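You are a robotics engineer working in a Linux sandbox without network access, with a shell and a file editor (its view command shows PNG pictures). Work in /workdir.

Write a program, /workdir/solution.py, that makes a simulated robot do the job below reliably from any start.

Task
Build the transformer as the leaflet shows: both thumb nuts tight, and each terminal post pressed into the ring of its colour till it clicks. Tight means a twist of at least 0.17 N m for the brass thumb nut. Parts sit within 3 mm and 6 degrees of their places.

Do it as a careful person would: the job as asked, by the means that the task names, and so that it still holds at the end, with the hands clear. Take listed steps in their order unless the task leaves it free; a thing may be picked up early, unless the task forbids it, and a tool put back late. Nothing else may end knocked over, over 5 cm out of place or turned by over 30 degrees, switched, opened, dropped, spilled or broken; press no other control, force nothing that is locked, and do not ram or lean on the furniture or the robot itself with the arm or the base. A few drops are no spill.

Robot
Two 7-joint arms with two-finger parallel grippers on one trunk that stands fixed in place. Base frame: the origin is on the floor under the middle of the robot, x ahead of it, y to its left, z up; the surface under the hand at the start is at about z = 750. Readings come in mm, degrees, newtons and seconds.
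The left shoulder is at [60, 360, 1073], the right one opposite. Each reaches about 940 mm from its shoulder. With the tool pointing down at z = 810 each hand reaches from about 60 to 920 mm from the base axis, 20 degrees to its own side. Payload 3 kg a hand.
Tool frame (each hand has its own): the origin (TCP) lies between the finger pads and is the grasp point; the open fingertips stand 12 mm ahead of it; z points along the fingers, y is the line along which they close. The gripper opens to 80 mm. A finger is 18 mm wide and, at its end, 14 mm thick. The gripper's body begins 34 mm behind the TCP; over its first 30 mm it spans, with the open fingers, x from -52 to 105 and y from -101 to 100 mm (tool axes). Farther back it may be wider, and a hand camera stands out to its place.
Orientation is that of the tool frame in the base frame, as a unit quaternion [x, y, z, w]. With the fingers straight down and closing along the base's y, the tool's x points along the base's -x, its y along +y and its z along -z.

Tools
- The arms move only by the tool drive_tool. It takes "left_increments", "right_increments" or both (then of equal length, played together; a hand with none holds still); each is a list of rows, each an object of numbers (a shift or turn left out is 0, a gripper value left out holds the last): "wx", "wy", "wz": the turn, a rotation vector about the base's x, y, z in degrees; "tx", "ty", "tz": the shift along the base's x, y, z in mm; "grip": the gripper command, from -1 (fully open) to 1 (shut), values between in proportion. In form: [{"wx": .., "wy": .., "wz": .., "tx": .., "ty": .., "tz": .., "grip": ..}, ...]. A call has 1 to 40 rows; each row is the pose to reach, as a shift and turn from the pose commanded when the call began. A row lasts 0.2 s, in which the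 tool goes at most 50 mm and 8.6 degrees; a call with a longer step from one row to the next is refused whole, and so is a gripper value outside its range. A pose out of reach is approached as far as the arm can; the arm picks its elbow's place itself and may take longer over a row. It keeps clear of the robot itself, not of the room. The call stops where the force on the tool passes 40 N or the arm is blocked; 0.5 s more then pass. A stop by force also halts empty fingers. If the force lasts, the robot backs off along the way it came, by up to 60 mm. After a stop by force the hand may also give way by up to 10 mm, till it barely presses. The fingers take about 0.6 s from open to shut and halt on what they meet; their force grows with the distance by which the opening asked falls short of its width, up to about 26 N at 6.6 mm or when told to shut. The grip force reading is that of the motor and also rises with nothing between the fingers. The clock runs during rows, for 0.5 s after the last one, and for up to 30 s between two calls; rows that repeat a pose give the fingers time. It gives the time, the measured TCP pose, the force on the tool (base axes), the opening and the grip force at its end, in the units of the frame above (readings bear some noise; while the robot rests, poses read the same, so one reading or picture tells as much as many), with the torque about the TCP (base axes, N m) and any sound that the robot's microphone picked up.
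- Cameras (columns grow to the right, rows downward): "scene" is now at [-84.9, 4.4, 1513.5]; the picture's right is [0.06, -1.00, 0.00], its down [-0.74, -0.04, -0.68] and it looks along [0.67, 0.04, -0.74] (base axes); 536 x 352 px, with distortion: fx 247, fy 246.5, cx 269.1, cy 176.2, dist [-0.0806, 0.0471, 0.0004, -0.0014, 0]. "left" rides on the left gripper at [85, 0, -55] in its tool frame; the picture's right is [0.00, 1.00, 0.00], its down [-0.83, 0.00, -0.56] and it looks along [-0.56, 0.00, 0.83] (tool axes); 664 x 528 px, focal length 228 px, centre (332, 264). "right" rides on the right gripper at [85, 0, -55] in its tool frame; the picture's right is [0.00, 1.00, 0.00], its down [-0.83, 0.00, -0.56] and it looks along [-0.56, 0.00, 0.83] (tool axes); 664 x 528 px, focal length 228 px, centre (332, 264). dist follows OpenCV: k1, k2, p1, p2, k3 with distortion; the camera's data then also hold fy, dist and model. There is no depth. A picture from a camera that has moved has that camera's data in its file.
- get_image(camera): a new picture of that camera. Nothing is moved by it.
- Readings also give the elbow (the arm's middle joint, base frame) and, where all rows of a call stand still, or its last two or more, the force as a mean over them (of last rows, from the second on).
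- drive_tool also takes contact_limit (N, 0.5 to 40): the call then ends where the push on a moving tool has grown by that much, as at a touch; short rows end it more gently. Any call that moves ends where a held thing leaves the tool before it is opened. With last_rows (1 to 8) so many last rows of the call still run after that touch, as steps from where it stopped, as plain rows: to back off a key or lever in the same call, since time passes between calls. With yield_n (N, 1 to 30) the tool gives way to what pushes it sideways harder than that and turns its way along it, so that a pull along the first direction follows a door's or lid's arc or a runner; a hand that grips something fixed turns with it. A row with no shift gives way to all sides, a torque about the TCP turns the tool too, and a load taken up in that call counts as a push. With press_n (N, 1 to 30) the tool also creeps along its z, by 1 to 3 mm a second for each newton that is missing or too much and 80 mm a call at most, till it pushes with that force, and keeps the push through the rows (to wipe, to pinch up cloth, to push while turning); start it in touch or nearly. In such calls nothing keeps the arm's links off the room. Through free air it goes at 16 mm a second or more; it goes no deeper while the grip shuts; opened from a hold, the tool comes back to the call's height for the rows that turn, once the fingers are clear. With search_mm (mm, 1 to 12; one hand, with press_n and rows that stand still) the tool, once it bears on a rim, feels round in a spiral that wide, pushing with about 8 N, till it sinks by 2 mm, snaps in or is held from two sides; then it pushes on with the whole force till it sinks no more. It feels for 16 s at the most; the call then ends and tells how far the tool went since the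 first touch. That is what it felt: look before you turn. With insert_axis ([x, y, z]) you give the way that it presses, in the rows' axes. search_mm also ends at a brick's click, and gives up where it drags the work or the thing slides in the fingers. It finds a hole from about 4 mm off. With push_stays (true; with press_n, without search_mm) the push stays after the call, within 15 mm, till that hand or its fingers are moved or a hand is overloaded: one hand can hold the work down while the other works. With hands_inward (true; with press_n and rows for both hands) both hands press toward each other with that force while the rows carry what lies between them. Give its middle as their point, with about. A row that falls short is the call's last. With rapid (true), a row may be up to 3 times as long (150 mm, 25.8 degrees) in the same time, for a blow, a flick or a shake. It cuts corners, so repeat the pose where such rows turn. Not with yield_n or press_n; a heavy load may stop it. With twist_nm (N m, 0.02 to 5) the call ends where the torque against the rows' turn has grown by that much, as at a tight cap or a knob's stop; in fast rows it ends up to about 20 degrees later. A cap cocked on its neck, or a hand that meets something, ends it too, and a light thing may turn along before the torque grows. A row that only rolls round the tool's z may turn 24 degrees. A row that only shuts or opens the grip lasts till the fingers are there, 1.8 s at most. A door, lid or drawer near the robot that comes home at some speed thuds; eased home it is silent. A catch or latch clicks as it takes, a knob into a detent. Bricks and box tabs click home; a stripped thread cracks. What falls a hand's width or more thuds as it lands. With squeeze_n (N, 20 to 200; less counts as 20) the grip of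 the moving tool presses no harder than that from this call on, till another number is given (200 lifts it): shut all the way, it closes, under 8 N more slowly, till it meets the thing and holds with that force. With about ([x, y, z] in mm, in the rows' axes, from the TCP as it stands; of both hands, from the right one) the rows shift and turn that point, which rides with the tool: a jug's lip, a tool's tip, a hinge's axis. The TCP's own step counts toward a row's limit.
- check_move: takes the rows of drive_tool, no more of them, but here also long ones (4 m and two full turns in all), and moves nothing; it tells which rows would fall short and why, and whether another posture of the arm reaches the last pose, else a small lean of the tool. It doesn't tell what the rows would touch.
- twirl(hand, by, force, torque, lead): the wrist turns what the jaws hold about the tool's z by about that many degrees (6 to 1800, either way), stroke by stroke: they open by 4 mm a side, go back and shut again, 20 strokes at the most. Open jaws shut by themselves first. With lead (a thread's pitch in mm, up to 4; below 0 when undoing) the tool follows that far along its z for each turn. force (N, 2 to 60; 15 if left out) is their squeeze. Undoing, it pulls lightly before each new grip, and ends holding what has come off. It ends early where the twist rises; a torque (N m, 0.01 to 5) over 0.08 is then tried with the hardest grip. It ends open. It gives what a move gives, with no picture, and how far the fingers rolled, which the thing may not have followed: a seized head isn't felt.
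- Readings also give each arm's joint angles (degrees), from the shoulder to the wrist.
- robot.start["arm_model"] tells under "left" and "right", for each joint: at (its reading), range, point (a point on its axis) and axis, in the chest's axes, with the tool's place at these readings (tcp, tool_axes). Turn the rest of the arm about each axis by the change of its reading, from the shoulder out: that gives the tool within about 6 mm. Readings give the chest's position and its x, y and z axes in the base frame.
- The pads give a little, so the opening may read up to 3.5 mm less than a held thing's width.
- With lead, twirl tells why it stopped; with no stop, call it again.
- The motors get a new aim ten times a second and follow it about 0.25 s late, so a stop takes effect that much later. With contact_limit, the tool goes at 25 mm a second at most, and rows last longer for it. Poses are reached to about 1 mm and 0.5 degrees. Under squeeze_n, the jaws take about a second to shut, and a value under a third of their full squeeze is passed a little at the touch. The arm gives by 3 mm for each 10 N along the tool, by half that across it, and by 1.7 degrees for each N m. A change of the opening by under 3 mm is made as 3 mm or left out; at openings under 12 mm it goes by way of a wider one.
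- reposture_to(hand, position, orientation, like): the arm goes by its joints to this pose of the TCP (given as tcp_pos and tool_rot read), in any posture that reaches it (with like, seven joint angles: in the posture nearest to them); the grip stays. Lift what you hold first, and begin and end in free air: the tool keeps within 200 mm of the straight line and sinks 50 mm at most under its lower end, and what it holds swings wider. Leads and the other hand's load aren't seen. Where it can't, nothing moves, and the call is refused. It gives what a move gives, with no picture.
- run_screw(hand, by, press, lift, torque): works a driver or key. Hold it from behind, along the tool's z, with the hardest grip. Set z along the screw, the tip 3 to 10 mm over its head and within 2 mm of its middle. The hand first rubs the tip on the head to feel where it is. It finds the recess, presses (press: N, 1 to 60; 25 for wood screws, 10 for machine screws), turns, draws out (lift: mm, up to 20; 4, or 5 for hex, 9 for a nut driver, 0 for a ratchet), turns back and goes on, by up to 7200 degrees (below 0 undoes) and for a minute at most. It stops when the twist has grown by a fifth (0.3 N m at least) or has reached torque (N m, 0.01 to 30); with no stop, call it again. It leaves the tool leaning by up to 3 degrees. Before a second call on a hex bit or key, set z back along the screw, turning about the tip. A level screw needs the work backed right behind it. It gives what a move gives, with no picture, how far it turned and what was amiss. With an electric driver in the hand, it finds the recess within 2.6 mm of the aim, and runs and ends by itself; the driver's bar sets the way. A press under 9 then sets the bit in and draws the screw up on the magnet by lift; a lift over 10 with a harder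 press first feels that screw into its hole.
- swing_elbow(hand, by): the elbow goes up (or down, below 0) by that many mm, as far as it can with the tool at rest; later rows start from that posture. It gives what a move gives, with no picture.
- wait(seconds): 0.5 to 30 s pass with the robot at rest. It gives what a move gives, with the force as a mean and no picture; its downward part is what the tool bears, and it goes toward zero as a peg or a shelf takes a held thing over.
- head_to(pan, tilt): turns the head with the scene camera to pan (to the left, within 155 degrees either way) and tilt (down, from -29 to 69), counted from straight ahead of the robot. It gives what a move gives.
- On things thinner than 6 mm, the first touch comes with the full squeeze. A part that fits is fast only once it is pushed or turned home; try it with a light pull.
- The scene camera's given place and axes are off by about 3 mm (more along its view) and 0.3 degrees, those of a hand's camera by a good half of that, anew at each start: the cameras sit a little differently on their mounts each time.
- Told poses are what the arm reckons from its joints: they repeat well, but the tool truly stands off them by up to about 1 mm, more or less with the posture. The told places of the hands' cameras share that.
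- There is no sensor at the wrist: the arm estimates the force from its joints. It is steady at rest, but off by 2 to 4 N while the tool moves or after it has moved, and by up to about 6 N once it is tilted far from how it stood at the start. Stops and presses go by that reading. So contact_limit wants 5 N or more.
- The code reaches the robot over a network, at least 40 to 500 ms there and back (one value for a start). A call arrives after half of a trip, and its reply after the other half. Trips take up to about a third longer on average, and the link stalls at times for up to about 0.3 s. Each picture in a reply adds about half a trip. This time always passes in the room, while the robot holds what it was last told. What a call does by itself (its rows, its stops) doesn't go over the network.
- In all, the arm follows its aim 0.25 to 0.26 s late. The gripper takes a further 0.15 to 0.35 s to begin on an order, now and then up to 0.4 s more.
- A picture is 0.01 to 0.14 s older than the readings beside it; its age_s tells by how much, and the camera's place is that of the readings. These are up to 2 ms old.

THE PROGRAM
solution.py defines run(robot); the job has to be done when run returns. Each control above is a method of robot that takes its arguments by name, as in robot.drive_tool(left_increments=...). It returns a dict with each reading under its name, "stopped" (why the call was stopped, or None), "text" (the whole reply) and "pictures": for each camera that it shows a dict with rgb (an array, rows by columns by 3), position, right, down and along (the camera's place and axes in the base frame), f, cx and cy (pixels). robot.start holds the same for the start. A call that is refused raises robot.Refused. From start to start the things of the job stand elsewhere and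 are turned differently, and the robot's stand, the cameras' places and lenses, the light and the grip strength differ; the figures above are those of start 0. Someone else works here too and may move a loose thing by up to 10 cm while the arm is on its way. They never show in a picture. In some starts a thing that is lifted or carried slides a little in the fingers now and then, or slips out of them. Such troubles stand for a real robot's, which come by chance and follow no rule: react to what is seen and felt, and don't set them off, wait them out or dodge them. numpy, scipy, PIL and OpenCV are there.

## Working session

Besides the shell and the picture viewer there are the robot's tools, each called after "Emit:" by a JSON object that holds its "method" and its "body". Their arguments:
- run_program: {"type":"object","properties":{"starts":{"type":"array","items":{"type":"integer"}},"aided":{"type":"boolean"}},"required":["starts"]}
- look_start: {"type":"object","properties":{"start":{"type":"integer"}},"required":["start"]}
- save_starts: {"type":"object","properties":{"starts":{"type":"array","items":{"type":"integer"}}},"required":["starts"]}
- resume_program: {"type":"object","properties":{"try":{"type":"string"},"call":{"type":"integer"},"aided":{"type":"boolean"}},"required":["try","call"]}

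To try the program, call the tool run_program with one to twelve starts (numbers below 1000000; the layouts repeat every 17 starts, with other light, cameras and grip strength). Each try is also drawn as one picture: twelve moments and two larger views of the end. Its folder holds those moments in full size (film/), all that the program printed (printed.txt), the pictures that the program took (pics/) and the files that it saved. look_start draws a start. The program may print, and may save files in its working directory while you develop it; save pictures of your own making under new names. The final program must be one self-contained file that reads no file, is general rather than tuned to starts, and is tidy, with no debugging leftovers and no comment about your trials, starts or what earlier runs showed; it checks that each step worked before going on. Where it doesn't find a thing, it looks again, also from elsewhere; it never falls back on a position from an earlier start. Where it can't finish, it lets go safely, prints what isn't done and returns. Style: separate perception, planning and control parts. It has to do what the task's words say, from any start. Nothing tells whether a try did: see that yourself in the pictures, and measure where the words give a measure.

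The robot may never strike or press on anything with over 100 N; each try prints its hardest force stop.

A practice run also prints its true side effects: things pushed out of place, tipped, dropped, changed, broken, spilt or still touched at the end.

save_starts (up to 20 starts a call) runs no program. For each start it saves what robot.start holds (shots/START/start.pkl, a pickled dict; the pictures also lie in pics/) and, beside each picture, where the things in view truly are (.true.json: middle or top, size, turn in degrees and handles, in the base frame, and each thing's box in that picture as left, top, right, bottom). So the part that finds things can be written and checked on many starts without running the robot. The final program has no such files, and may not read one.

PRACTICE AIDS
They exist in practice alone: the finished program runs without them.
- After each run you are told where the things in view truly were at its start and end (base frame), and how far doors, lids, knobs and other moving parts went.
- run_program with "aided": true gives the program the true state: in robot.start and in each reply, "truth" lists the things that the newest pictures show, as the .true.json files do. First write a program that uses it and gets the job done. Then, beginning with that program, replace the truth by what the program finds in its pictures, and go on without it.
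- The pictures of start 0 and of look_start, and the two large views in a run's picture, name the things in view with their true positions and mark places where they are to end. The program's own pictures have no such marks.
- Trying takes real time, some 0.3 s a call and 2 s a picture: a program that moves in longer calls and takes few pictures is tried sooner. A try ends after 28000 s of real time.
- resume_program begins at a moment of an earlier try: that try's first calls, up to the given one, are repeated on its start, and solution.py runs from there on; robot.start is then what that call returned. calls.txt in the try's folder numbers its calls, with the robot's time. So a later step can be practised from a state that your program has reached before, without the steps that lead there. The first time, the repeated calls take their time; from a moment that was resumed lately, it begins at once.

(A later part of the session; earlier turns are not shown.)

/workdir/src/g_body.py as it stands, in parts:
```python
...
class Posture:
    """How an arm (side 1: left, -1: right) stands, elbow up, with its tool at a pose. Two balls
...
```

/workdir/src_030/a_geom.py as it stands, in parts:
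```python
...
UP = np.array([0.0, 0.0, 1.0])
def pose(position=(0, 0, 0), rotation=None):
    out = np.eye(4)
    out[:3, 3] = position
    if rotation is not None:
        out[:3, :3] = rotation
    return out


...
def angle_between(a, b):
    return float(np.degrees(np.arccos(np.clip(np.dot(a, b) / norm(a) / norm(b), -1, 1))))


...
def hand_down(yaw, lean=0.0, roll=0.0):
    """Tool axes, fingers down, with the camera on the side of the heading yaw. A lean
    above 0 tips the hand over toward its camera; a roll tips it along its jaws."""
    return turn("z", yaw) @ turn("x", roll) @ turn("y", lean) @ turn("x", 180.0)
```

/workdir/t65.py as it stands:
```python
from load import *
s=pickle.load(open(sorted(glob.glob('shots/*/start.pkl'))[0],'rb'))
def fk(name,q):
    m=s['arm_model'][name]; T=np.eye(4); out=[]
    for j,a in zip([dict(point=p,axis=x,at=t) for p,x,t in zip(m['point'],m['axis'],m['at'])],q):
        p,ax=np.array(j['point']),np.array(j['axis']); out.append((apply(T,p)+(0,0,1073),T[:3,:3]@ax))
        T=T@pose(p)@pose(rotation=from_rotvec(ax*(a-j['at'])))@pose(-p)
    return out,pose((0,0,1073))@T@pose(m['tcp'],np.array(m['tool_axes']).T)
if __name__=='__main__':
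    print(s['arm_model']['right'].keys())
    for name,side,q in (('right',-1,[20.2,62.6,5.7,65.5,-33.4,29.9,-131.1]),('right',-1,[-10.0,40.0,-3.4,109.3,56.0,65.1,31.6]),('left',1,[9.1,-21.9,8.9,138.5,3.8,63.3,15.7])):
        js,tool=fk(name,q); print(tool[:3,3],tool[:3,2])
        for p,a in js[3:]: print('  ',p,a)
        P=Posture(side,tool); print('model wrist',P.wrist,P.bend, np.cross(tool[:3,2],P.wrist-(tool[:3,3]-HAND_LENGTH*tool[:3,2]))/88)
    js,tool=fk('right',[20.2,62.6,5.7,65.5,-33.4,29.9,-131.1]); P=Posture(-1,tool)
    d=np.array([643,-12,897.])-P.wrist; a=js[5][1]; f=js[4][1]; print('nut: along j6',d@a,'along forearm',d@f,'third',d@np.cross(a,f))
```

```bash
cd /workdir; cat > t71.py <<'E'
from t65 import *
print(s['arm_model']['right']['range'], s['arm_model']['left']['range'])
def j5(side,tool):
    P=Posture(side,tool); along=(P.wrist-P.shoulder)/P.stretch
    n=np.cross(UP,along); a=P.balls[1]-P.balls[0]
    return angle_between(n,a)*np.sign(a[2]),P
import os
for run in sorted(r for r in os.listdir('runs') if r[:3]>='025' and os.path.exists(f'runs/{r}/log.txt')):
    L=open(f'runs/{run}/log.txt').read().split('\n'); take=None
    for i,l in enumerate(L):
        m=re.match(r'TAKE (\w+) ([a-z ]+) \[([^\]]*)\] ([-\d.]+) yaw([-\d.]+) l([-\d.]+) s([-\d.]+) r([-\d.]+)',l)
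        if m:
            j=next((k for k in range(i+1,len(L)) if re.match('ADVANCE|CLEAR|OVER|DOWN|DRAG',L[k])),i); seg='\n'.join(L[i:j])
            side=1 if m.group(1)=='left' else -1; p=np.array(m.group(3).split(),float)+(0,0,16); y,gy,le,sk,ro=map(float,m.groups()[3:])
            a,P=j5(side,pose(p,hand_down(y+gy+sk,le,ro))); a2,P2=j5(side,pose(p+(0,0,55),hand_down(y+gy+sk,le,ro)))
            bad='no clear way' in seg
            if bad or max(abs(a),abs(a2))>72: print(run[9:],'BAD' if bad else 'ok ',l[5:62],f'| j5 {a:.0f} {a2:.0f} bend {P.bend:.0f} roll {P.roll:.0f} str {P.stretch:.0f} cost {P.strain:.0f}',set(re.findall(r'joint (\d)',seg)) or '')
E
python t71.py | cut -c1-150
```

```text
[[-164.0, 164.0], [-99.0, 99.0], [-164.0, 164.0], [6.0, 174.0], [-164.0, 164.0], [-33.0, 179.0], [-209.0, 119.0]] [[-164.0, 164.0], [-99.0, 99.0], [-1
1 ok  right nut [687.9 -95.7 750. ] 29.9 yaw300 l-50 s0.0 r0.0  | j5 -89 -85 bend 41 roll -44 str 577 cost 0 
1 ok  right nut [684.6 -93.1 750. ] 54.6 yaw270 l-42 s0 r0 a0 g | j5 -75 -71 bend 38 roll -53 str 580 cost 0 
1 ok  right green post [593.3  24.6 750. ] -106.6 yaw180 l-50.0 | j5 111 106 bend 32 roll 37 str 550 cost 0 
1 ok  right blue post [522.6 -65.4 750. ] -176.0 yaw180 l-50.0  | j5 -134 -130 bend 34 roll -18 str 458 cost 0 
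3 ok  left spacer [882.3 111.8 750. ] 3.4 yaw0 l-50 s0 r0 a0 g7 | j5 106 100 bend 16 roll -62 str 688 cost 10 
3 ok  right yellow post [ 506.9 -331.7  750. ] 123.0 yaw180 l-5 | j5 -96 -91 bend 47 roll -17 str 398 cost 0 
3 ok  right green post [ 535.9 -146.5  750. ] 168.2 yaw180 l-50 | j5 -125 -120 bend 38 roll -19 str 437 cost 0 
3 ok  right green post [570.7 -83.3 750. ] -110.4 yaw180 l-50.0 | j5 114 109 bend 37 roll 27 str 489 cost 0 
3 ok  right green post [570.7 -83.3 750. ] -117.2 yaw180 l-50.0 | j5 123 118 bend 34 roll 25 str 486 cost 0 
4 ok  right sleeve [ 939.8 -344.9  750. ] -0.1 yaw345 l-50 s0 r | j5 -88 -92 bend 12 roll -84 str 707 cost 27 
4 ok  right black post [ 661.8 -357.2  750. ] 135.2 yaw180 l-50 | j5 -107 -102 bend 38 roll -31 str 508 cost 0 
4 ok  left red post [614.4 -97.5 750. ] -179.6 yaw180 l-50.0 s0 | j5 100 95 bend 32 roll -48 str 599 cost 0 
4 ok  right green post [591.2  75.  750. ] 164.0 yaw180 l-50.0  | j5 -86 -82 bend 42 roll -45 str 584 cost 0 
4 ok  right blue post [513.5 -31.2 750. ] -109.6 yaw180 l-50.0  | j5 125 120 bend 36 roll 22 str 469 cost 0 
11 ok  right black post [ 564.4 -102.8  750. ] 164.8 yaw180 l-50 | j5 -113 -108 bend 38 roll -26 str 477 cost 0 
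11 ok  right yellow post [ 519.4 -399.1  750. ] 139.7 yaw180 l-5 | j5 -129 -124 bend 42 roll -12 str 385 cost 0 
11 ok  left yellow post [ 468.2 -189.3  750. ] 0.3 yaw240 l-50 s | j5 -75 -72 bend 50 roll 46 str 597 cost 0 
11 ok  right yellow post [ 544.2 -145.3  750. ] -135.6 yaw180 l- | j5 148 144 bend 34 roll 12 str 440 cost 0 
11 ok  right green post [ 563.9 -100.1  750. ] -105.0 yaw180 l-5 | j5 106 101 bend 40 roll 28 str 481 cost 0 
11 ok  right blue post [ 558.2 -285.1  750. ] 151.5 yaw180 l-50. | j5 -125 -120 bend 40 roll -17 str 422 cost 0 
14 ok  right black post [ 438.9 -126.9  750. ] 164.1 yaw180 l-50 | j5 -113 -108 bend 45 roll -14 str 381 cost 0 
14 ok  right blue post [ 611.1 -312.1  750. ] 148.2 yaw180 l-50. | j5 -122 -117 bend 37 roll -22 str 464 cost 0 
8 ok  right black post [ 537.2 -125.6  750. ] -123.0 yaw180 l-5 | j5 132 127 bend 36 roll 18 str 444 cost 0 
8 ok  right red post [ 639.5 -368.1  750. ] 174.7 yaw180 l-50.0 | j5 -172 -171 bend 27 roll -4 str 489 cost 2 
8 ok  right yellow post [ 899.3 -169.3  750. ] -54.3 yaw90 l-50 | j5 95 90 bend 17 roll 71 str 692 cost 11 
8 ok  right yellow post [ 900.1 -165.6  750. ] -77.6 yaw90 l-50 | j5 118 116 bend 13 roll 54 str 690 cost 13 
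8 ok  right yellow post [ 540.5 -125.   750. ] -132.8 yaw180 l- | j5 146 142 bend 34 roll 13 str 445 cost 0 
8 ok  right green post [485.9  31.8 750. ] -122.3 yaw180 l-50.0 | j5 154 150 bend 28 roll 13 str 486 cost 1 
8 BAD right blue post [ 406.3 -250.4  750. ] -156.0 yaw180 l-50 | j5 171 170 bend 49 roll 0 str 283 cost 22 {'5'}
8 BAD right blue post [ 406.3 -250.4  750. ] -156.0 yaw180 l-50 | j5 171 170 bend 49 roll 0 str 283 cost 22 {'5'}
8 ok  right blue post [547.9 -39.3 750. ] -119.6 yaw180 l-50.0  | j5 134 129 bend 32 roll 22 str 489 cost 1 
10 ok  left nut [616.   74.2 750. ] 0.5 yaw30 l-50 s0.0 r0.0 a0. | j5 89 85 bend 44 roll -37 str 537 cost 0 
10 ok  right nut [ 708.3 -426.1  750. ] -0.2 yaw45 l-50 s0.0 r0. | j5 95 91 bend 40 roll 40 str 551 cost 0 
10 ok  left black post [ 564.5 -100.7  750. ] -163.8 yaw180 l-50 | j5 83 79 bend 45 roll -45 str 585 cost 0 
10 ok  left red post [565.2 -97.9 750. ] 89.7 yaw180 l-50.0 s0.0 | j5 -95 -91 bend 38 roll 44 str 574 cost 0 
10 ok  right green post [565.  -25.1 750. ] -92.1 yaw180 l-50.0  | j5 94 90 bend 42 roll 34 str 518 cost 0 
11 ok  right black post [ 824.3 -475.1  750. ] 126.0 yaw180 l-50 | j5 -86 -82 bend 35 roll -59 str 642 cost 0 
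11 ok  right red post [ 419.5 -143.8  750. ] 130.6 yaw180 l-50.0 | j5 -74 -69 bend 53 roll -17 str 404 cost 0 
11 ok  right yellow post [ 519.  -398.7  750. ] 141.6 yaw180 l-5 | j5 -132 -127 bend 42 roll -12 str 383 cost 0 
13 ok  right black post [ 556.3 -367.6  750. ] 175.1 yaw180 l-50 | j5 -174 -173 bend 35 roll -2 str 408 cost 0 {'5'}
13 ok  right black post [ 555.5 -368.   750. ] 173.4 yaw180 l-50 | j5 -171 -170 bend 35 roll -3 str 408 cost 0 
13 ok  right black post [ 555.4 -367.7  750. ] 172.9 yaw180 l-50 | j5 -171 -169 bend 36 roll -3 str 408 cost 0 
13 ok  left black post [ 565.  -172.4  750. ] -179.5 yaw180 l-50 | j5 90 86 bend 37 roll -52 str 614 cost 1 
13 ok  right green post [605.2 169.3 750. ] 168.1 yaw180 l-50.0  | j5 -77 -74 bend 44 roll -57 str 643 cost 3 
2 ok  right yellow post [489.9  25.2 750. ] 164.9 yaw180 l-50.0 | j5 -93 -89 bend 44 roll -31 str 498 cost 0 
2 ok  right green post [517.2 105.4 750. ] 166.1 yaw180 l-50.0  | j5 -85 -81 bend 45 roll -41 str 561 cost 0 
0 ok  left black post [517.8 -55.7 750. ] -149.4 yaw180 l-50.0  | j5 73 70 bend 53 roll -38 str 554 cost 0 
0 ok  right black post [513.4 -45.9 750. ] -164.1 yaw180 l-50.0 | j5 -149 -145 bend 32 roll -13 str 460 cost 1 
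0 ok  right red post [516.6 -50.6 750. ] -70.0 yaw180 l-50.0 s0 | j5 73 70 bend 53 roll 31 str 504 cost 0 
0 ok  right red post [516.7 -50.5 750. ] -76.7 yaw180 l-50.0 s0 | j5 81 77 bend 50 roll 30 str 493 cost 0 
16 ok  right nut [ 529.1 -119.5  750. ] -0.3 yaw60 l-50 s0.0 r0. | j5 130 125 bend 37 roll 18 str 440 cost 0 
16 ok  right nut [ 572.6 -172.9  750. ] 26.1 yaw30 l-50 s0.0 r0. | j5 124 119 bend 37 roll 21 str 457 cost 0 
16 ok  right nut [ 565.9 -176.7  750. ] -150.0 yaw210 l-50 s0.0  | j5 118 113 bend 39 roll 22 str 453 cost 0 
16 ok  right nut [ 566.3 -178.   750. ] -150.3 yaw210 l-50 s0.0  | j5 119 114 bend 39 roll 22 str 452 cost 0 
16 ok  right black post [ 624.3 -397.4  750. ] 141.3 yaw180 l-50 | j5 -124 -119 bend 35 roll -23 str 474 cost 0 
16 ok  right green post [540.3 -49.6 750. ] -105.4 yaw180 l-50.0 | j5 114 109 bend 38 roll 27 str 481 cost 0 
16 ok  right blue post [542.2  77.7 750. ] 164.6 yaw180 l-50.0 s | j5 -87 -83 bend 44 roll -41 str 558 cost 0 
16 ok  right black post [ 623.6 -396.9  750. ] 135.1 yaw180 l-50 | j5 -115 -110 bend 38 roll -25 str 475 cost 0 
1705 ok  left black post [541.7 -50.2 750. ] 91.2 yaw180 l-50.0 s0 | j5 -99 -95 bend 39 roll 37 str 535 cost 0 
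1705 ok  right red post [ 513.7 -177.9  750. ] -126.4 yaw180 l-50. | j5 133 128 bend 39 roll 14 str 407 cost 0 
1705 ok  left yellow post [ 564.9 -147.3  750. ] 179.5 yaw180 l-50 | j5 95 91 bend 35 roll -48 str 598 cost 0 
1705 ok  right blue post [ 610.3 -410.6  750. ] 170.8 yaw180 l-50. | j5 -173 -172 bend 29 roll -3 str 463 cost 1 
1709 ok  right green post [ 545.8 -296.   750. ] 144.4 yaw180 l-50 | j5 -117 -112 bend 42 roll -17 str 414 cost 0 
1709 ok  right blue post [ 492.6 -126.3  750. ] -135.7 yaw180 l-50 | j5 156 153 bend 37 roll 7 str 405 cost 0 
1711 ok  right black post [ 823.  -474.5  750. ] 128.8 yaw180 l-50 | j5 -89 -85 bend 33 roll -58 str 640 cost 0 
1711 ok  left black post [ 563.4 -101.4  750. ] 93.6 yaw180 l-50.0 | j5 -100 -95 bend 35 roll 43 str 572 cost 0 
1711 ok  right yellow post [ 518.9 -398.1  750. ] 142.7 yaw180 l-5 | j5 -133 -128 bend 41 roll -11 str 382 cost 0 
1711 ok  right green post [563.8 -99.9 750. ] 137.6 yaw180 l-50.0  | j5 -79 -76 bend 50 roll -32 str 506 cost 0 
1711 ok  right blue post [ 557.5 -284.2  750. ] 153.5 yaw180 l-50. | j5 -127 -123 bend 39 roll -16 str 421 cost 0 
1715 ok  right black post [510.2 -64.8 750. ] -102.4 yaw180 l-50.0 | j5 112 107 bend 40 roll 23 str 455 cost 0 
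1715 ok  right green post [ 526.5 -114.3  750. ] -157.1 yaw180 l-5 | j5 -172 -171 bend 32 roll -3 str 438 cost 0 
1715 ok  right blue post [ 552.5 -231.5  750. ] -141.3 yaw180 l-50 | j5 143 139 bend 36 roll 12 str 422 cost 0 
1717 ok  left red post [515.2 -48.5 750. ] 180.0 yaw180 l-50.0 s0. | j5 110 105 bend 36 roll -32 str 514 cost 0 
1717 ok  right yellow post [487.8  83.5 750. ] -176.1 yaw180 l-50. | j5 -109 -104 bend 36 roll -32 str 518 cost 0 
1717 ok  right green post [490.6  50.3 750. ] -86.6 yaw180 l-50.0  | j5 101 96 bend 40 roll 32 str 505 cost 0 
1717 ok  right green post [578.2  28.2 750. ] 176.9 yaw180 l-50.0  | j5 -109 -104 bend 34 roll -36 str 542 cost 0 
1718 ok  right red post [ 659.9 -323.2  750. ] -102.5 yaw180 l-50. | j5 73 70 bend 53 roll 36 str 541 cost 0 
1718 ok  right green post [ 922.7 -178.5  750. ] -94.0 yaw90 l-50  | j5 -85 -91 bend 12 roll -87 str 709 cost 29 
1718 ok  right green post [587.3  25.9 750. ] -104.2 yaw180 l-50.0 | j5 109 104 bend 33 roll 37 str 547 cost 0 
1718 ok  right blue post [523.1 -64.9 750. ] -174.9 yaw180 l-50.0  | j5 -136 -131 bend 34 roll -18 str 458 cost 0 
1719 ok  right yellow post [491.5  24.9 750. ] 164.5 yaw180 l-50.0 | j5 -93 -89 bend 44 roll -31 str 499 cost 0 
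1719 ok  right green post [516.5 105.  750. ] 165.8 yaw180 l-50.0  | j5 -84 -81 bend 45 roll -41 str 561 cost 0 
1722 ok  left black post [545.8 -51.4 750. ] 89.3 yaw180 l-50.0 s0 | j5 -97 -92 bend 40 roll 38 str 539 cost 0 
1722 ok  right red post [ 513.2 -179.7  750. ] -131.0 yaw180 l-50. | j5 140 135 bend 39 roll 12 str 404 cost 0 
1722 ok  right yellow post [ 536.1 -101.2  750. ] -105.8 yaw180 l- | j5 110 105 bend 40 roll 24 str 459 cost 0 
1722 ok  right green post [ 565.9 -172.6  750. ] 136.8 yaw180 l-50 | j5 -88 -84 bend 47 roll -28 str 475 cost 0 
1722 ok  right blue post [ 609.9 -412.3  750. ] 170.7 yaw180 l-50. | j5 -174 -172 bend 29 roll -3 str 463 cost 1 
1726 ok  left black post [496.7 -24.5 750. ] -149.2 yaw180 l-50.0  | j5 76 72 bend 52 roll -34 str 522 cost 0 
1726 ok  right green post [ 546.6 -296.7  750. ] 143.2 yaw180 l-50 | j5 -116 -110 bend 42 roll -18 str 416 cost 0 
1726 ok  right blue post [ 490.7 -119.   750. ] 166.3 yaw180 l-50. | j5 -117 -112 bend 42 roll -18 str 417 cost 0 
1733 ok  right black post [ 624.6 -397.4  750. ] 140.9 yaw180 l-50 | j5 -123 -118 bend 36 roll -23 str 474 cost 0 
1733 ok  right red post [ 617.7 -232.7  750. ] -152.9 yaw180 l-50. | j5 155 152 bend 29 roll 12 str 480 cost 1 
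1733 ok  right green post [539.7 -50.5 750. ] -107.2 yaw180 l-50.0 | j5 116 111 bend 37 roll 26 str 480 cost 0 
1720 ok  right red post [ 611.4 -248.4  750. ] -106.5 yaw180 l-50. | j5 88 84 bend 47 roll 30 str 492 cost 0 
1720 ok  right yellow post [ 506.4 -332.4  750. ] 124.3 yaw180 l-5 | j5 -98 -93 bend 47 roll -17 str 396 cost 0 
1720 ok  right green post [ 536.2 -147.1  750. ] 167.1 yaw180 l-50 | j5 -124 -119 bend 39 roll -19 str 437 cost 0 
1720 ok  right blue post [588.2 -76.4 750. ] 135.6 yaw180 l-50.0 s | j5 -74 -71 bend 52 roll -36 str 538 cost 0 
1721 ok  right sleeve [ 940.9 -347.9  750. ] -0.2 yaw345 l-50 s0 r | j5 -86 -91 bend 12 roll -86 str 708 cost 29 
1721 ok  right black post [ 662.6 -357.7  750. ] 135.4 yaw180 l-50 | j5 -107 -102 bend 38 roll -31 str 508 cost 0 
1721 ok  left red post [ 615.3 -127.1  750. ] -179.8 yaw180 l-50.0 | j5 95 91 bend 33 roll -52 str 614 cost 0 
1721 ok  right green post [591.3  72.9 750. ] 166.4 yaw180 l-50.0  | j5 -89 -85 bend 41 roll -45 str 580 cost 0 
1721 ok  right blue post [514.6 -31.8 750. ] -103.8 yaw180 l-50.0  | j5 116 111 bend 38 roll 25 str 472 cost 0 
1723 ok  left black post [515.9 -50.2 750. ] 79.2 yaw180 l-50.0 s0 | j5 -88 -85 bend 45 roll 36 str 529 cost 0 
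1723 ok  right red post [ 545.5 -304.   750. ] 176.9 yaw180 l-50.0 | j5 -165 -164 bend 36 roll -5 str 401 cost 0 
1723 BAD right yellow post [ 426.7 -273.7  750. ] -173.3 yaw180 l- | j5 -171 -170 bend 48 roll -0 str 295 cost 12 {'5'}
1724 ok  left blue post [514.7 -98.2 750. ] -165.6 yaw180 l-50.0 s | j5 85 81 bend 45 roll -40 str 556 cost 0 
1724 ok  right green post [ 517.2 -101.3  750. ] -109.9 yaw180 l-5 | j5 119 113 bend 39 roll 21 str 442 cost 0 
1724 ok  left yellow post [ 519.5 -101.3  750. ] 90.0 yaw180 l-50. | j5 -102 -98 bend 37 roll 38 str 547 cost 0 
1724 ok  right red post [ 423.9 -166.9  750. ] 152.1 yaw180 l-50.0 | j5 -103 -98 bend 47 roll -12 str 364 cost 0 
1724 ok  right black post [472.2  15.4 750. ] -68.8 yaw180 l-50.0  | j5 81 77 bend 50 roll 31 str 497 cost 0 
1725 ok  right black post [508.4 -75.6 750. ] -74.1 yaw180 l-50.0  | j5 77 73 bend 52 roll 28 str 483 cost 0 
1725 ok  right red post [ 511.7 -100.1  750. ] -104.1 yaw180 l-50. | j5 111 106 bend 41 roll 22 str 442 cost 0 
1725 ok  right yellow post [ 903.3 -166.8  750. ] -52.9 yaw90 l-50 | j5 88 84 bend 18 roll 77 str 697 cost 13 
1725 ok  right yellow post [ 900.1 -165.7  750. ] -74.4 yaw90 l-50 | j5 110 106 bend 14 roll 60 str 690 cost 12 
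1725 ok  right yellow post [515.9 -99.9 750. ] -118.7 yaw180 l-50. | j5 131 127 bend 37 roll 17 str 438 cost 0 
1725 BAD right blue post [ 407.4 -249.9  750. ] -156.3 yaw180 l-50 | j5 171 171 bend 49 roll 0 str 284 cost 21 {'5'}
1725 BAD right blue post [ 407.4 -249.9  750. ] -156.3 yaw180 l-50 | j5 171 171 bend 49 roll 0 str 284 cost 21 {'5'}
1725 ok  right blue post [ 511.7 -101.4  750. ] -77.8 yaw180 l-50. | j5 79 75 bend 51 roll 27 str 473 cost 0 
1727 ok  left black post [ 567.1 -100.1  750. ] 88.8 yaw180 l-50.0 | j5 -93 -89 bend 38 roll 44 str 576 cost 0 
1727 ok  right yellow post [565.  -96.9 750. ] 165.5 yaw180 l-50.0 | j5 -113 -108 bend 38 roll -26 str 480 cost 0 
1727 ok  right green post [562.9 -24.9 750. ] -90.7 yaw180 l-50.0  | j5 93 89 bend 43 roll 34 str 518 cost 0 
1728 ok  right black post [ 823.4 -474.2  750. ] 126.9 yaw180 l-50 | j5 -87 -83 bend 35 roll -58 str 641 cost 0 
1728 ok  right yellow post [ 519.  -398.5  750. ] 140.5 yaw180 l-5 | j5 -130 -125 bend 42 roll -12 str 384 cost 0 
1728 ok  right green post [566.6 -97.2 750. ] 165.6 yaw180 l-50.0  | j5 -114 -109 bend 38 roll -26 str 481 cost 0 
1728 ok  right blue post [ 557.9 -284.7  750. ] 151.8 yaw180 l-50. | j5 -125 -120 bend 40 roll -17 str 422 cost 0 
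1729 ok  right red post [ 517.3 -200.2  750. ] -106.7 yaw180 l-50. | j5 103 98 bend 45 roll 20 str 420 cost 0 
1729 ok  right green post [ 511.8 -199.1  750. ] -103.7 yaw180 l-5 | j5 100 95 bend 46 roll 20 str 419 cost 0 
1729 ok  right blue post [ 487.5 -517.3  750. ] -156.6 yaw180 l-50 | j5 118 113 bend 43 roll 14 str 386 cost 0 
1730 BAD right black post [ 555.1 -369.5  750. ] 174.5 yaw180 l-50 | j5 -173 -172 bend 35 roll -2 str 407 cost 0 {'5'}
1730 BAD right black post [ 555.1 -369.5  750. ] 174.5 yaw180 l-50 | j5 -173 -172 bend 35 roll -2 str 407 cost 0 {'5'}
1730 BAD right black post [ 555.1 -369.5  750. ] 174.5 yaw180 l-50 | j5 -173 -172 bend 35 roll -2 str 407 cost 0 {'5'}
1730 ok  left black post [ 565.9 -174.2  750. ] -178.3 yaw180 l-50 | j5 88 85 bend 38 roll -52 str 616 cost 1 
1730 ok  right yellow post [555.6 -59.9 750. ] 90.9 yaw0 l-50 s0 r | j5 90 86 bend 45 roll 32 str 502 cost 0 
1730 ok  right green post [641.8 155.7 750. ] 169.3 yaw180 l-50.0  | j5 -79 -76 bend 41 roll -60 str 652 cost 1 
1730 ok  right blue post [548.6 -20.7 750. ] -87.4 yaw180 l-50.0 s | j5 91 87 bend 44 roll 34 str 513 cost 0 
1731 ok  left black post [ 441.7 -121.   750. ] -178.9 yaw180 l-50 | j5 96 92 bend 41 roll -35 str 523 cost 0 
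1731 ok  left red post [ 440.9 -122.6  750. ] -178.6 yaw180 l-50.0 | j5 95 91 bend 42 roll -35 str 524 cost 0 
1731 ok  right blue post [ 611.6 -312.1  750. ] 148.4 yaw180 l-50. | j5 -122 -117 bend 37 roll -22 str 464 cost 0 
```

```bash
cd /workdir && ls && wc -l src/* && cat src/g_body*
```

```text
a.txt
b.txt
bench.pkl
bench.py
build.sh
common.py
cp.py
dev.py
devlib.py
e1.py
ed.py
ev
lg
lint.py
load.py
mp.py
pics
resume.py
rs.py
runs
shots
solution.py
src
src_015
src_018
src_025
src_027
src_029
src_030
start0
stress.py
t1.py
t10.py
t11.py
t12.py
t13.py
t2.py
t20.py
t21.py
t22.py
t23.py
t24.py
t25.py
t26.py
t27.py
t28.py
t29.py
t3.py
t30.py
t31.py
t32.py
t33.py
t34.py
t35.py
t36.py
t37.py
t38.py
t39.py
t39b.py
t4.py
t40.py
t41.py
t42.py
t43.py
t44.py
t45.py
t46.py
t47.py
t48.py
t49.py
t5.py
t50.py
t51.py
t52.py
t53.py
t54.py
t55.py
t56.py
t57.py
t58.py
t59.py
t6.py
t60.py
t61.py
t62.py
t63.py
t64.py
t65.py
t66.py
t67.py
t68.py
t69.py
t7.py
t70.py
t71.py
t8.py
t9.py
tab.py
v.png
v2.png
v3.png
x1.py
x2.py
x3.py
x4.py
x5.py
x6.py
xcommon.py
xs.py
    17 src/0_head.py
    90 src/a_geom.py
   214 src/b_view.py
   103 src/c_shape.py
   122 src/d_kit.py
    81 src/e_fit.py
   229 src/f_find.py
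   212 src/fz_world.py
   178 src/g_body.py
   426 src/h_plan.py
   163 src/m_arm.py
   311 src/n_hand.py
   230 src/o_build.py
  2376 total
# ----------------------------------------------------------------------------
# Planning: what the arm reaches and what the hand clears
# ----------------------------------------------------------------------------

UPPER_ARM, FOREARM, FOREARM_KINK, WRIST_OFFSET, HAND_LENGTH = 326.6, 392.8, 12.1, 88.0, 207.2
WRIST_BULGE, WRIST_RADIUS = 75.0, 82.0
FULL_OPENING, PAD_MIDDLE, FINGERTIP, PALM = 80.0, 3.5, 12.0, 34.0


def square_to(vector, axis):
    vector = vector - axis * (vector @ axis)
    return vector / max(norm(vector), 1e-9)


class Posture:
    """How an arm (side 1: left, -1: right) stands, elbow up, with its tool at a pose. Two balls
    stand for its wrist, as the forearm bulges to one side there."""

    def __init__(self, side, tool):
        self.shoulder = shoulder = np.array([60.0, side * 360.0, 1073.0])
        axis = tool[:3, 2]
        self.wrist = flange = tool[:3, 3] - HAND_LENGTH * axis
        for _ in range(4):
            self.stretch = norm(self.wrist - shoulder)
            along = (self.wrist - shoulder) / self.stretch
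            cosine = (self.stretch ** 2 + FOREARM ** 2 - UPPER_ARM ** 2) / (2 * self.stretch * FOREARM)
            rise = np.arccos(min(cosine, 1.0)) + np.radians(FOREARM_KINK)
            back = square_to(UP, along) * np.sin(rise) - along * np.cos(rise)
            offset = square_to(back, axis)
            self.wrist = flange + WRIST_OFFSET * offset
        self.balls = np.array([self.wrist, self.wrist + WRIST_BULGE * np.cross(axis, offset)])
        self.bend = angle_between(back, -axis)
        self.crossing = -side * flange[1]
        self.roll = wrap(side * heading(offset @ tool[:3, :3]) + 45) - 45
        self.yaw = 180 + heading(flange - shoulder) + side * self.roll

    def swivel(self, elbow):
        """By how many degrees an elbow has swung aside from straight up."""
        along = (self.wrist - self.shoulder) / norm(self.wrist - self.shoulder)
        return angle_between(square_to(elbow - self.shoulder, along), square_to(UP, along))

    @property
    def strain(self):
        """0 well within the arm's range, rising toward its limits and infinite beyond."""
        rooms = np.array([(714 - self.stretch) / 35, (self.stretch - 280) / 50, self.bend / 37,
                          (118 - self.roll) / 20, (self.roll + 205) / 60, (300 - self.crossing) / 150])
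        return np.inf if rooms.min() < 0 else float(25 * np.sum(np.maximum(1 - rooms, 0) ** 2))


def solid(xs, ys, zs, margin, pitch=0.0):
    """A box in tool axes, as its frame, its half sizes and the room that it wants."""
    corners = box_corners(xs, ys, zs)
    return pose(corners.mean(axis=0), turn("y", pitch)), np.ptp(corners, axis=0) / 2, margin


@functools.lru_cache(None)
def hand_solids(opening):
    """Six boxes for the body, camera and wrist, then three for each finger."""
    solids = [solid((-20, 20), (-95, 95), (-44, -PALM), 2.5), solid((-22, 22), (-102, 102), (-112, -42), 4),
              solid((-52, -20), (-19, 19), (-85, -44), 3), solid((79, 106), (-14, 14), (-80, -54), 4, -34),
              solid((26, 89), (-12, 12), (-92, -80), 1, -23), solid((-48, 48), (-48, 48), (-270, -112), 12)]
    for side in (-1, 1):
        for near, far, zs in ((0, 14, (-6, FINGERTIP)), (2, 21, (-20, -6)), (4, 28, (-PALM, -20))):
            solids.append(solid((-9, 9), (side * (opening / 2 + near), side * (opening / 2 + far)), zs, 1.2))
    frames, halves, margins = map(np.array, zip(*solids))
    corners = np.array([apply(frame, half * box_corners(*[(-1, 1)] * 3)) for frame, half in zip(frames, halves)])
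    return frames, halves, margins, corners


def clearances(tool, opening, balls, points):
    """The spare room (mm) between the hand and these points, and between it and the bench."""
    frames, halves, margins, corners = hand_solids(round(opening))
    lowest = apply(tool, corners)[..., 2].min(axis=1) - TABLE
    bench = min(lowest[:6].min() - 2, lowest[6:].min() + 2, balls[:, 2].min() - TABLE - WRIST_RADIUS)
    local = apply(inverse(tool), points)
    local = local[np.all(abs(local - (25, 0, -125)) < (120, 135, 170), axis=1)]
    outside = np.maximum(abs((local - frames[:, None, :3, 3]) @ frames[:, :3, :3]) - halves[:, None], 0)
    hand = np.min(np.sqrt(np.min(np.sum(outside ** 2, axis=2), axis=1, initial=900)) - margins)
    return min(hand, np.min(cdist(points, balls), initial=1e3) - WRIST_RADIUS), bench


def gap_to(shape, frame, points):
    """How near these points come to the box round a shape; below 0, how deep they lie in it."""
    local = apply(inverse(frame), points)
    beyond = np.maximum(shape.corners.min(axis=0) - local, local - shape.corners.max(axis=0))
    return float(np.min(norm(np.maximum(beyond, 0), axis=1) + np.minimum(beyond.max(axis=1), 0), initial=1e3))


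def curtain(thing):
    """Points from the rim of an overhanging thing down to the bench, which keep a hand from under it."""
    rim = apply(thing.frame, thing.kind.shape.prisms[0].rims.points[::3])
    return np.vstack([rim - drop * UP for drop in np.arange(16, rim[:, 2].max() - TABLE, 16)])


def surfaces(things):
    return np.vstack([np.zeros((0, 3))] + [apply(thing.frame, thing.kind.shape.surface) for thing in things]
                     + [curtain(thing) for thing in things if thing.kind in (YOKE, BOARD) and thing.seat is not None])


def near(points, centre, radius):
    return points[np.sum((points[:, :2] - centre[:2]) ** 2, axis=1) < radius ** 2]


def pose_cost(side, tool, opening, points):
    """How awkward a pose is for an arm; infinite if it is out of reach or hits something."""
    posture = Posture(side, tool)
    strain = posture.strain
    if strain == np.inf:
        return np.inf
    room, bench = clearances(tool, opening, posture.balls, points)
    return np.inf if min(room, bench) < 0 else strain + 0.6 * max(6 - room, 0) ** 2


def sweep(side, start, end):
    """Poses from start to end, turning the way round that the wrist allows."""
    ends = []
    for tool in (start, end):
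        yaw, roll, lean = Rotation.from_matrix(tool[:3, :3] @ turn("x", 180)).as_euler("ZXY", degrees=True)
        expected = Posture(side, tool).yaw
        ends.append(np.r_[tool[:3, 3], expected + wrap(yaw - expected), lean, roll])
    change = ends[1] - ends[0]
    count = int(max(norm(change[:2]) / 20, norm(change[3:]) / 4)) + 1
    return [pose(step[:3], hand_down(*step[3:])) for step in np.linspace(*ends, count + 1)[1:]]


def bare_detour(start, end, radius, points):
    """A spot to go by, so that a carried thing is over other things as little as may be."""
    spots = level_grid(np.arange(380.0, 800, 30), np.arange(-420.0, 421, 30), 0)[..., :2].reshape(-1, 2)
    spots = np.vstack([(start + end) / 2, spots])
    tree, costs = KDTree(points[:, :2]), 0
    for fixed in (start, end):
        way = spots[:, None] + np.linspace(0, 1, 24)[:, None] * (fixed - spots)[:, None]
        costs += norm(fixed - spots, axis=1) * (1 + 6 * np.mean(tree.query(way)[0] < radius + 12, axis=1))
    return spots[np.argmin(costs)]


def routes(side, start, end, opening, points, load=None):
    """Ways that lead up from start, across and to above end, clear of the points; the best first.
    A load, (shape, hold), is carried low, and over the bare bench where there is a choice."""
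    def in_reach(tool):
        posture = Posture(side, tool)
        return posture.stretch < 716 and posture.crossing < 300

    def at(tool, height):
        return raised(tool, height - tool[2, 3])

    def floor(tool):
        close = near(points, tool[:3, 3], 330)
        for height in np.arange(TABLE + 45, TABLE + 350, 15):
            lifted = at(tool, height)
            room, bench = clearances(lifted, opening, Posture(side, lifted).balls, close)
            if load:
                room = min(room, gap_to(load[0], lifted @ load[1], close))
                bench = min(bench, apply(lifted @ load[1], load[0].corners)[:, 2].min() - TABLE)
            if room > 10 and bench > 30:
                return height
        return np.inf

    def upright(tool):
        return pose(tool[:3, 3], hand_down(180))

    near_by = pose((480, side * 200, start[2, 3]), hand_down(180))
    detours = [[], [near_by], [upright(start)], [upright(end)], [upright(start), near_by, upright(end)]]
    if load:
        halfway = sweep(side, start, end)
        spot = bare_detour(start[:2, 3], end[:2, 3], min(load[0].radius, 40), points)
        detours.insert(0, [pose((*spot, start[2, 3]), halfway[len(halfway) // 2][:3, :3])])
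    for detour in detours:
        stops = [start] + detour + [end]
        tools = [start] + [tool for one, other in zip(stops, stops[1:]) for tool in sweep(side, one, other)]
        heights = ndimage.maximum_filter1d([floor(tool) for tool in tools], 3)
        heights = np.minimum(np.maximum.accumulate(heights), np.maximum.accumulate(heights[::-1])[::-1])
        heights[[0, -1]] = np.maximum(heights[[0, -1]], (start[2, 3], end[2, 3]))
        steps = np.arange(len(tools))
        heights = np.max(heights - (30 if load else 12) * abs(steps - steps[:, None]), axis=1)
        if heights.max() < np.inf and all(in_reach(at(*stop)) for stop in zip(tools[1:], heights[1:])):
            way = [at(*stop) for stop in zip(tools, heights)]
            yield way[:-1:2] + way[-1:]
```

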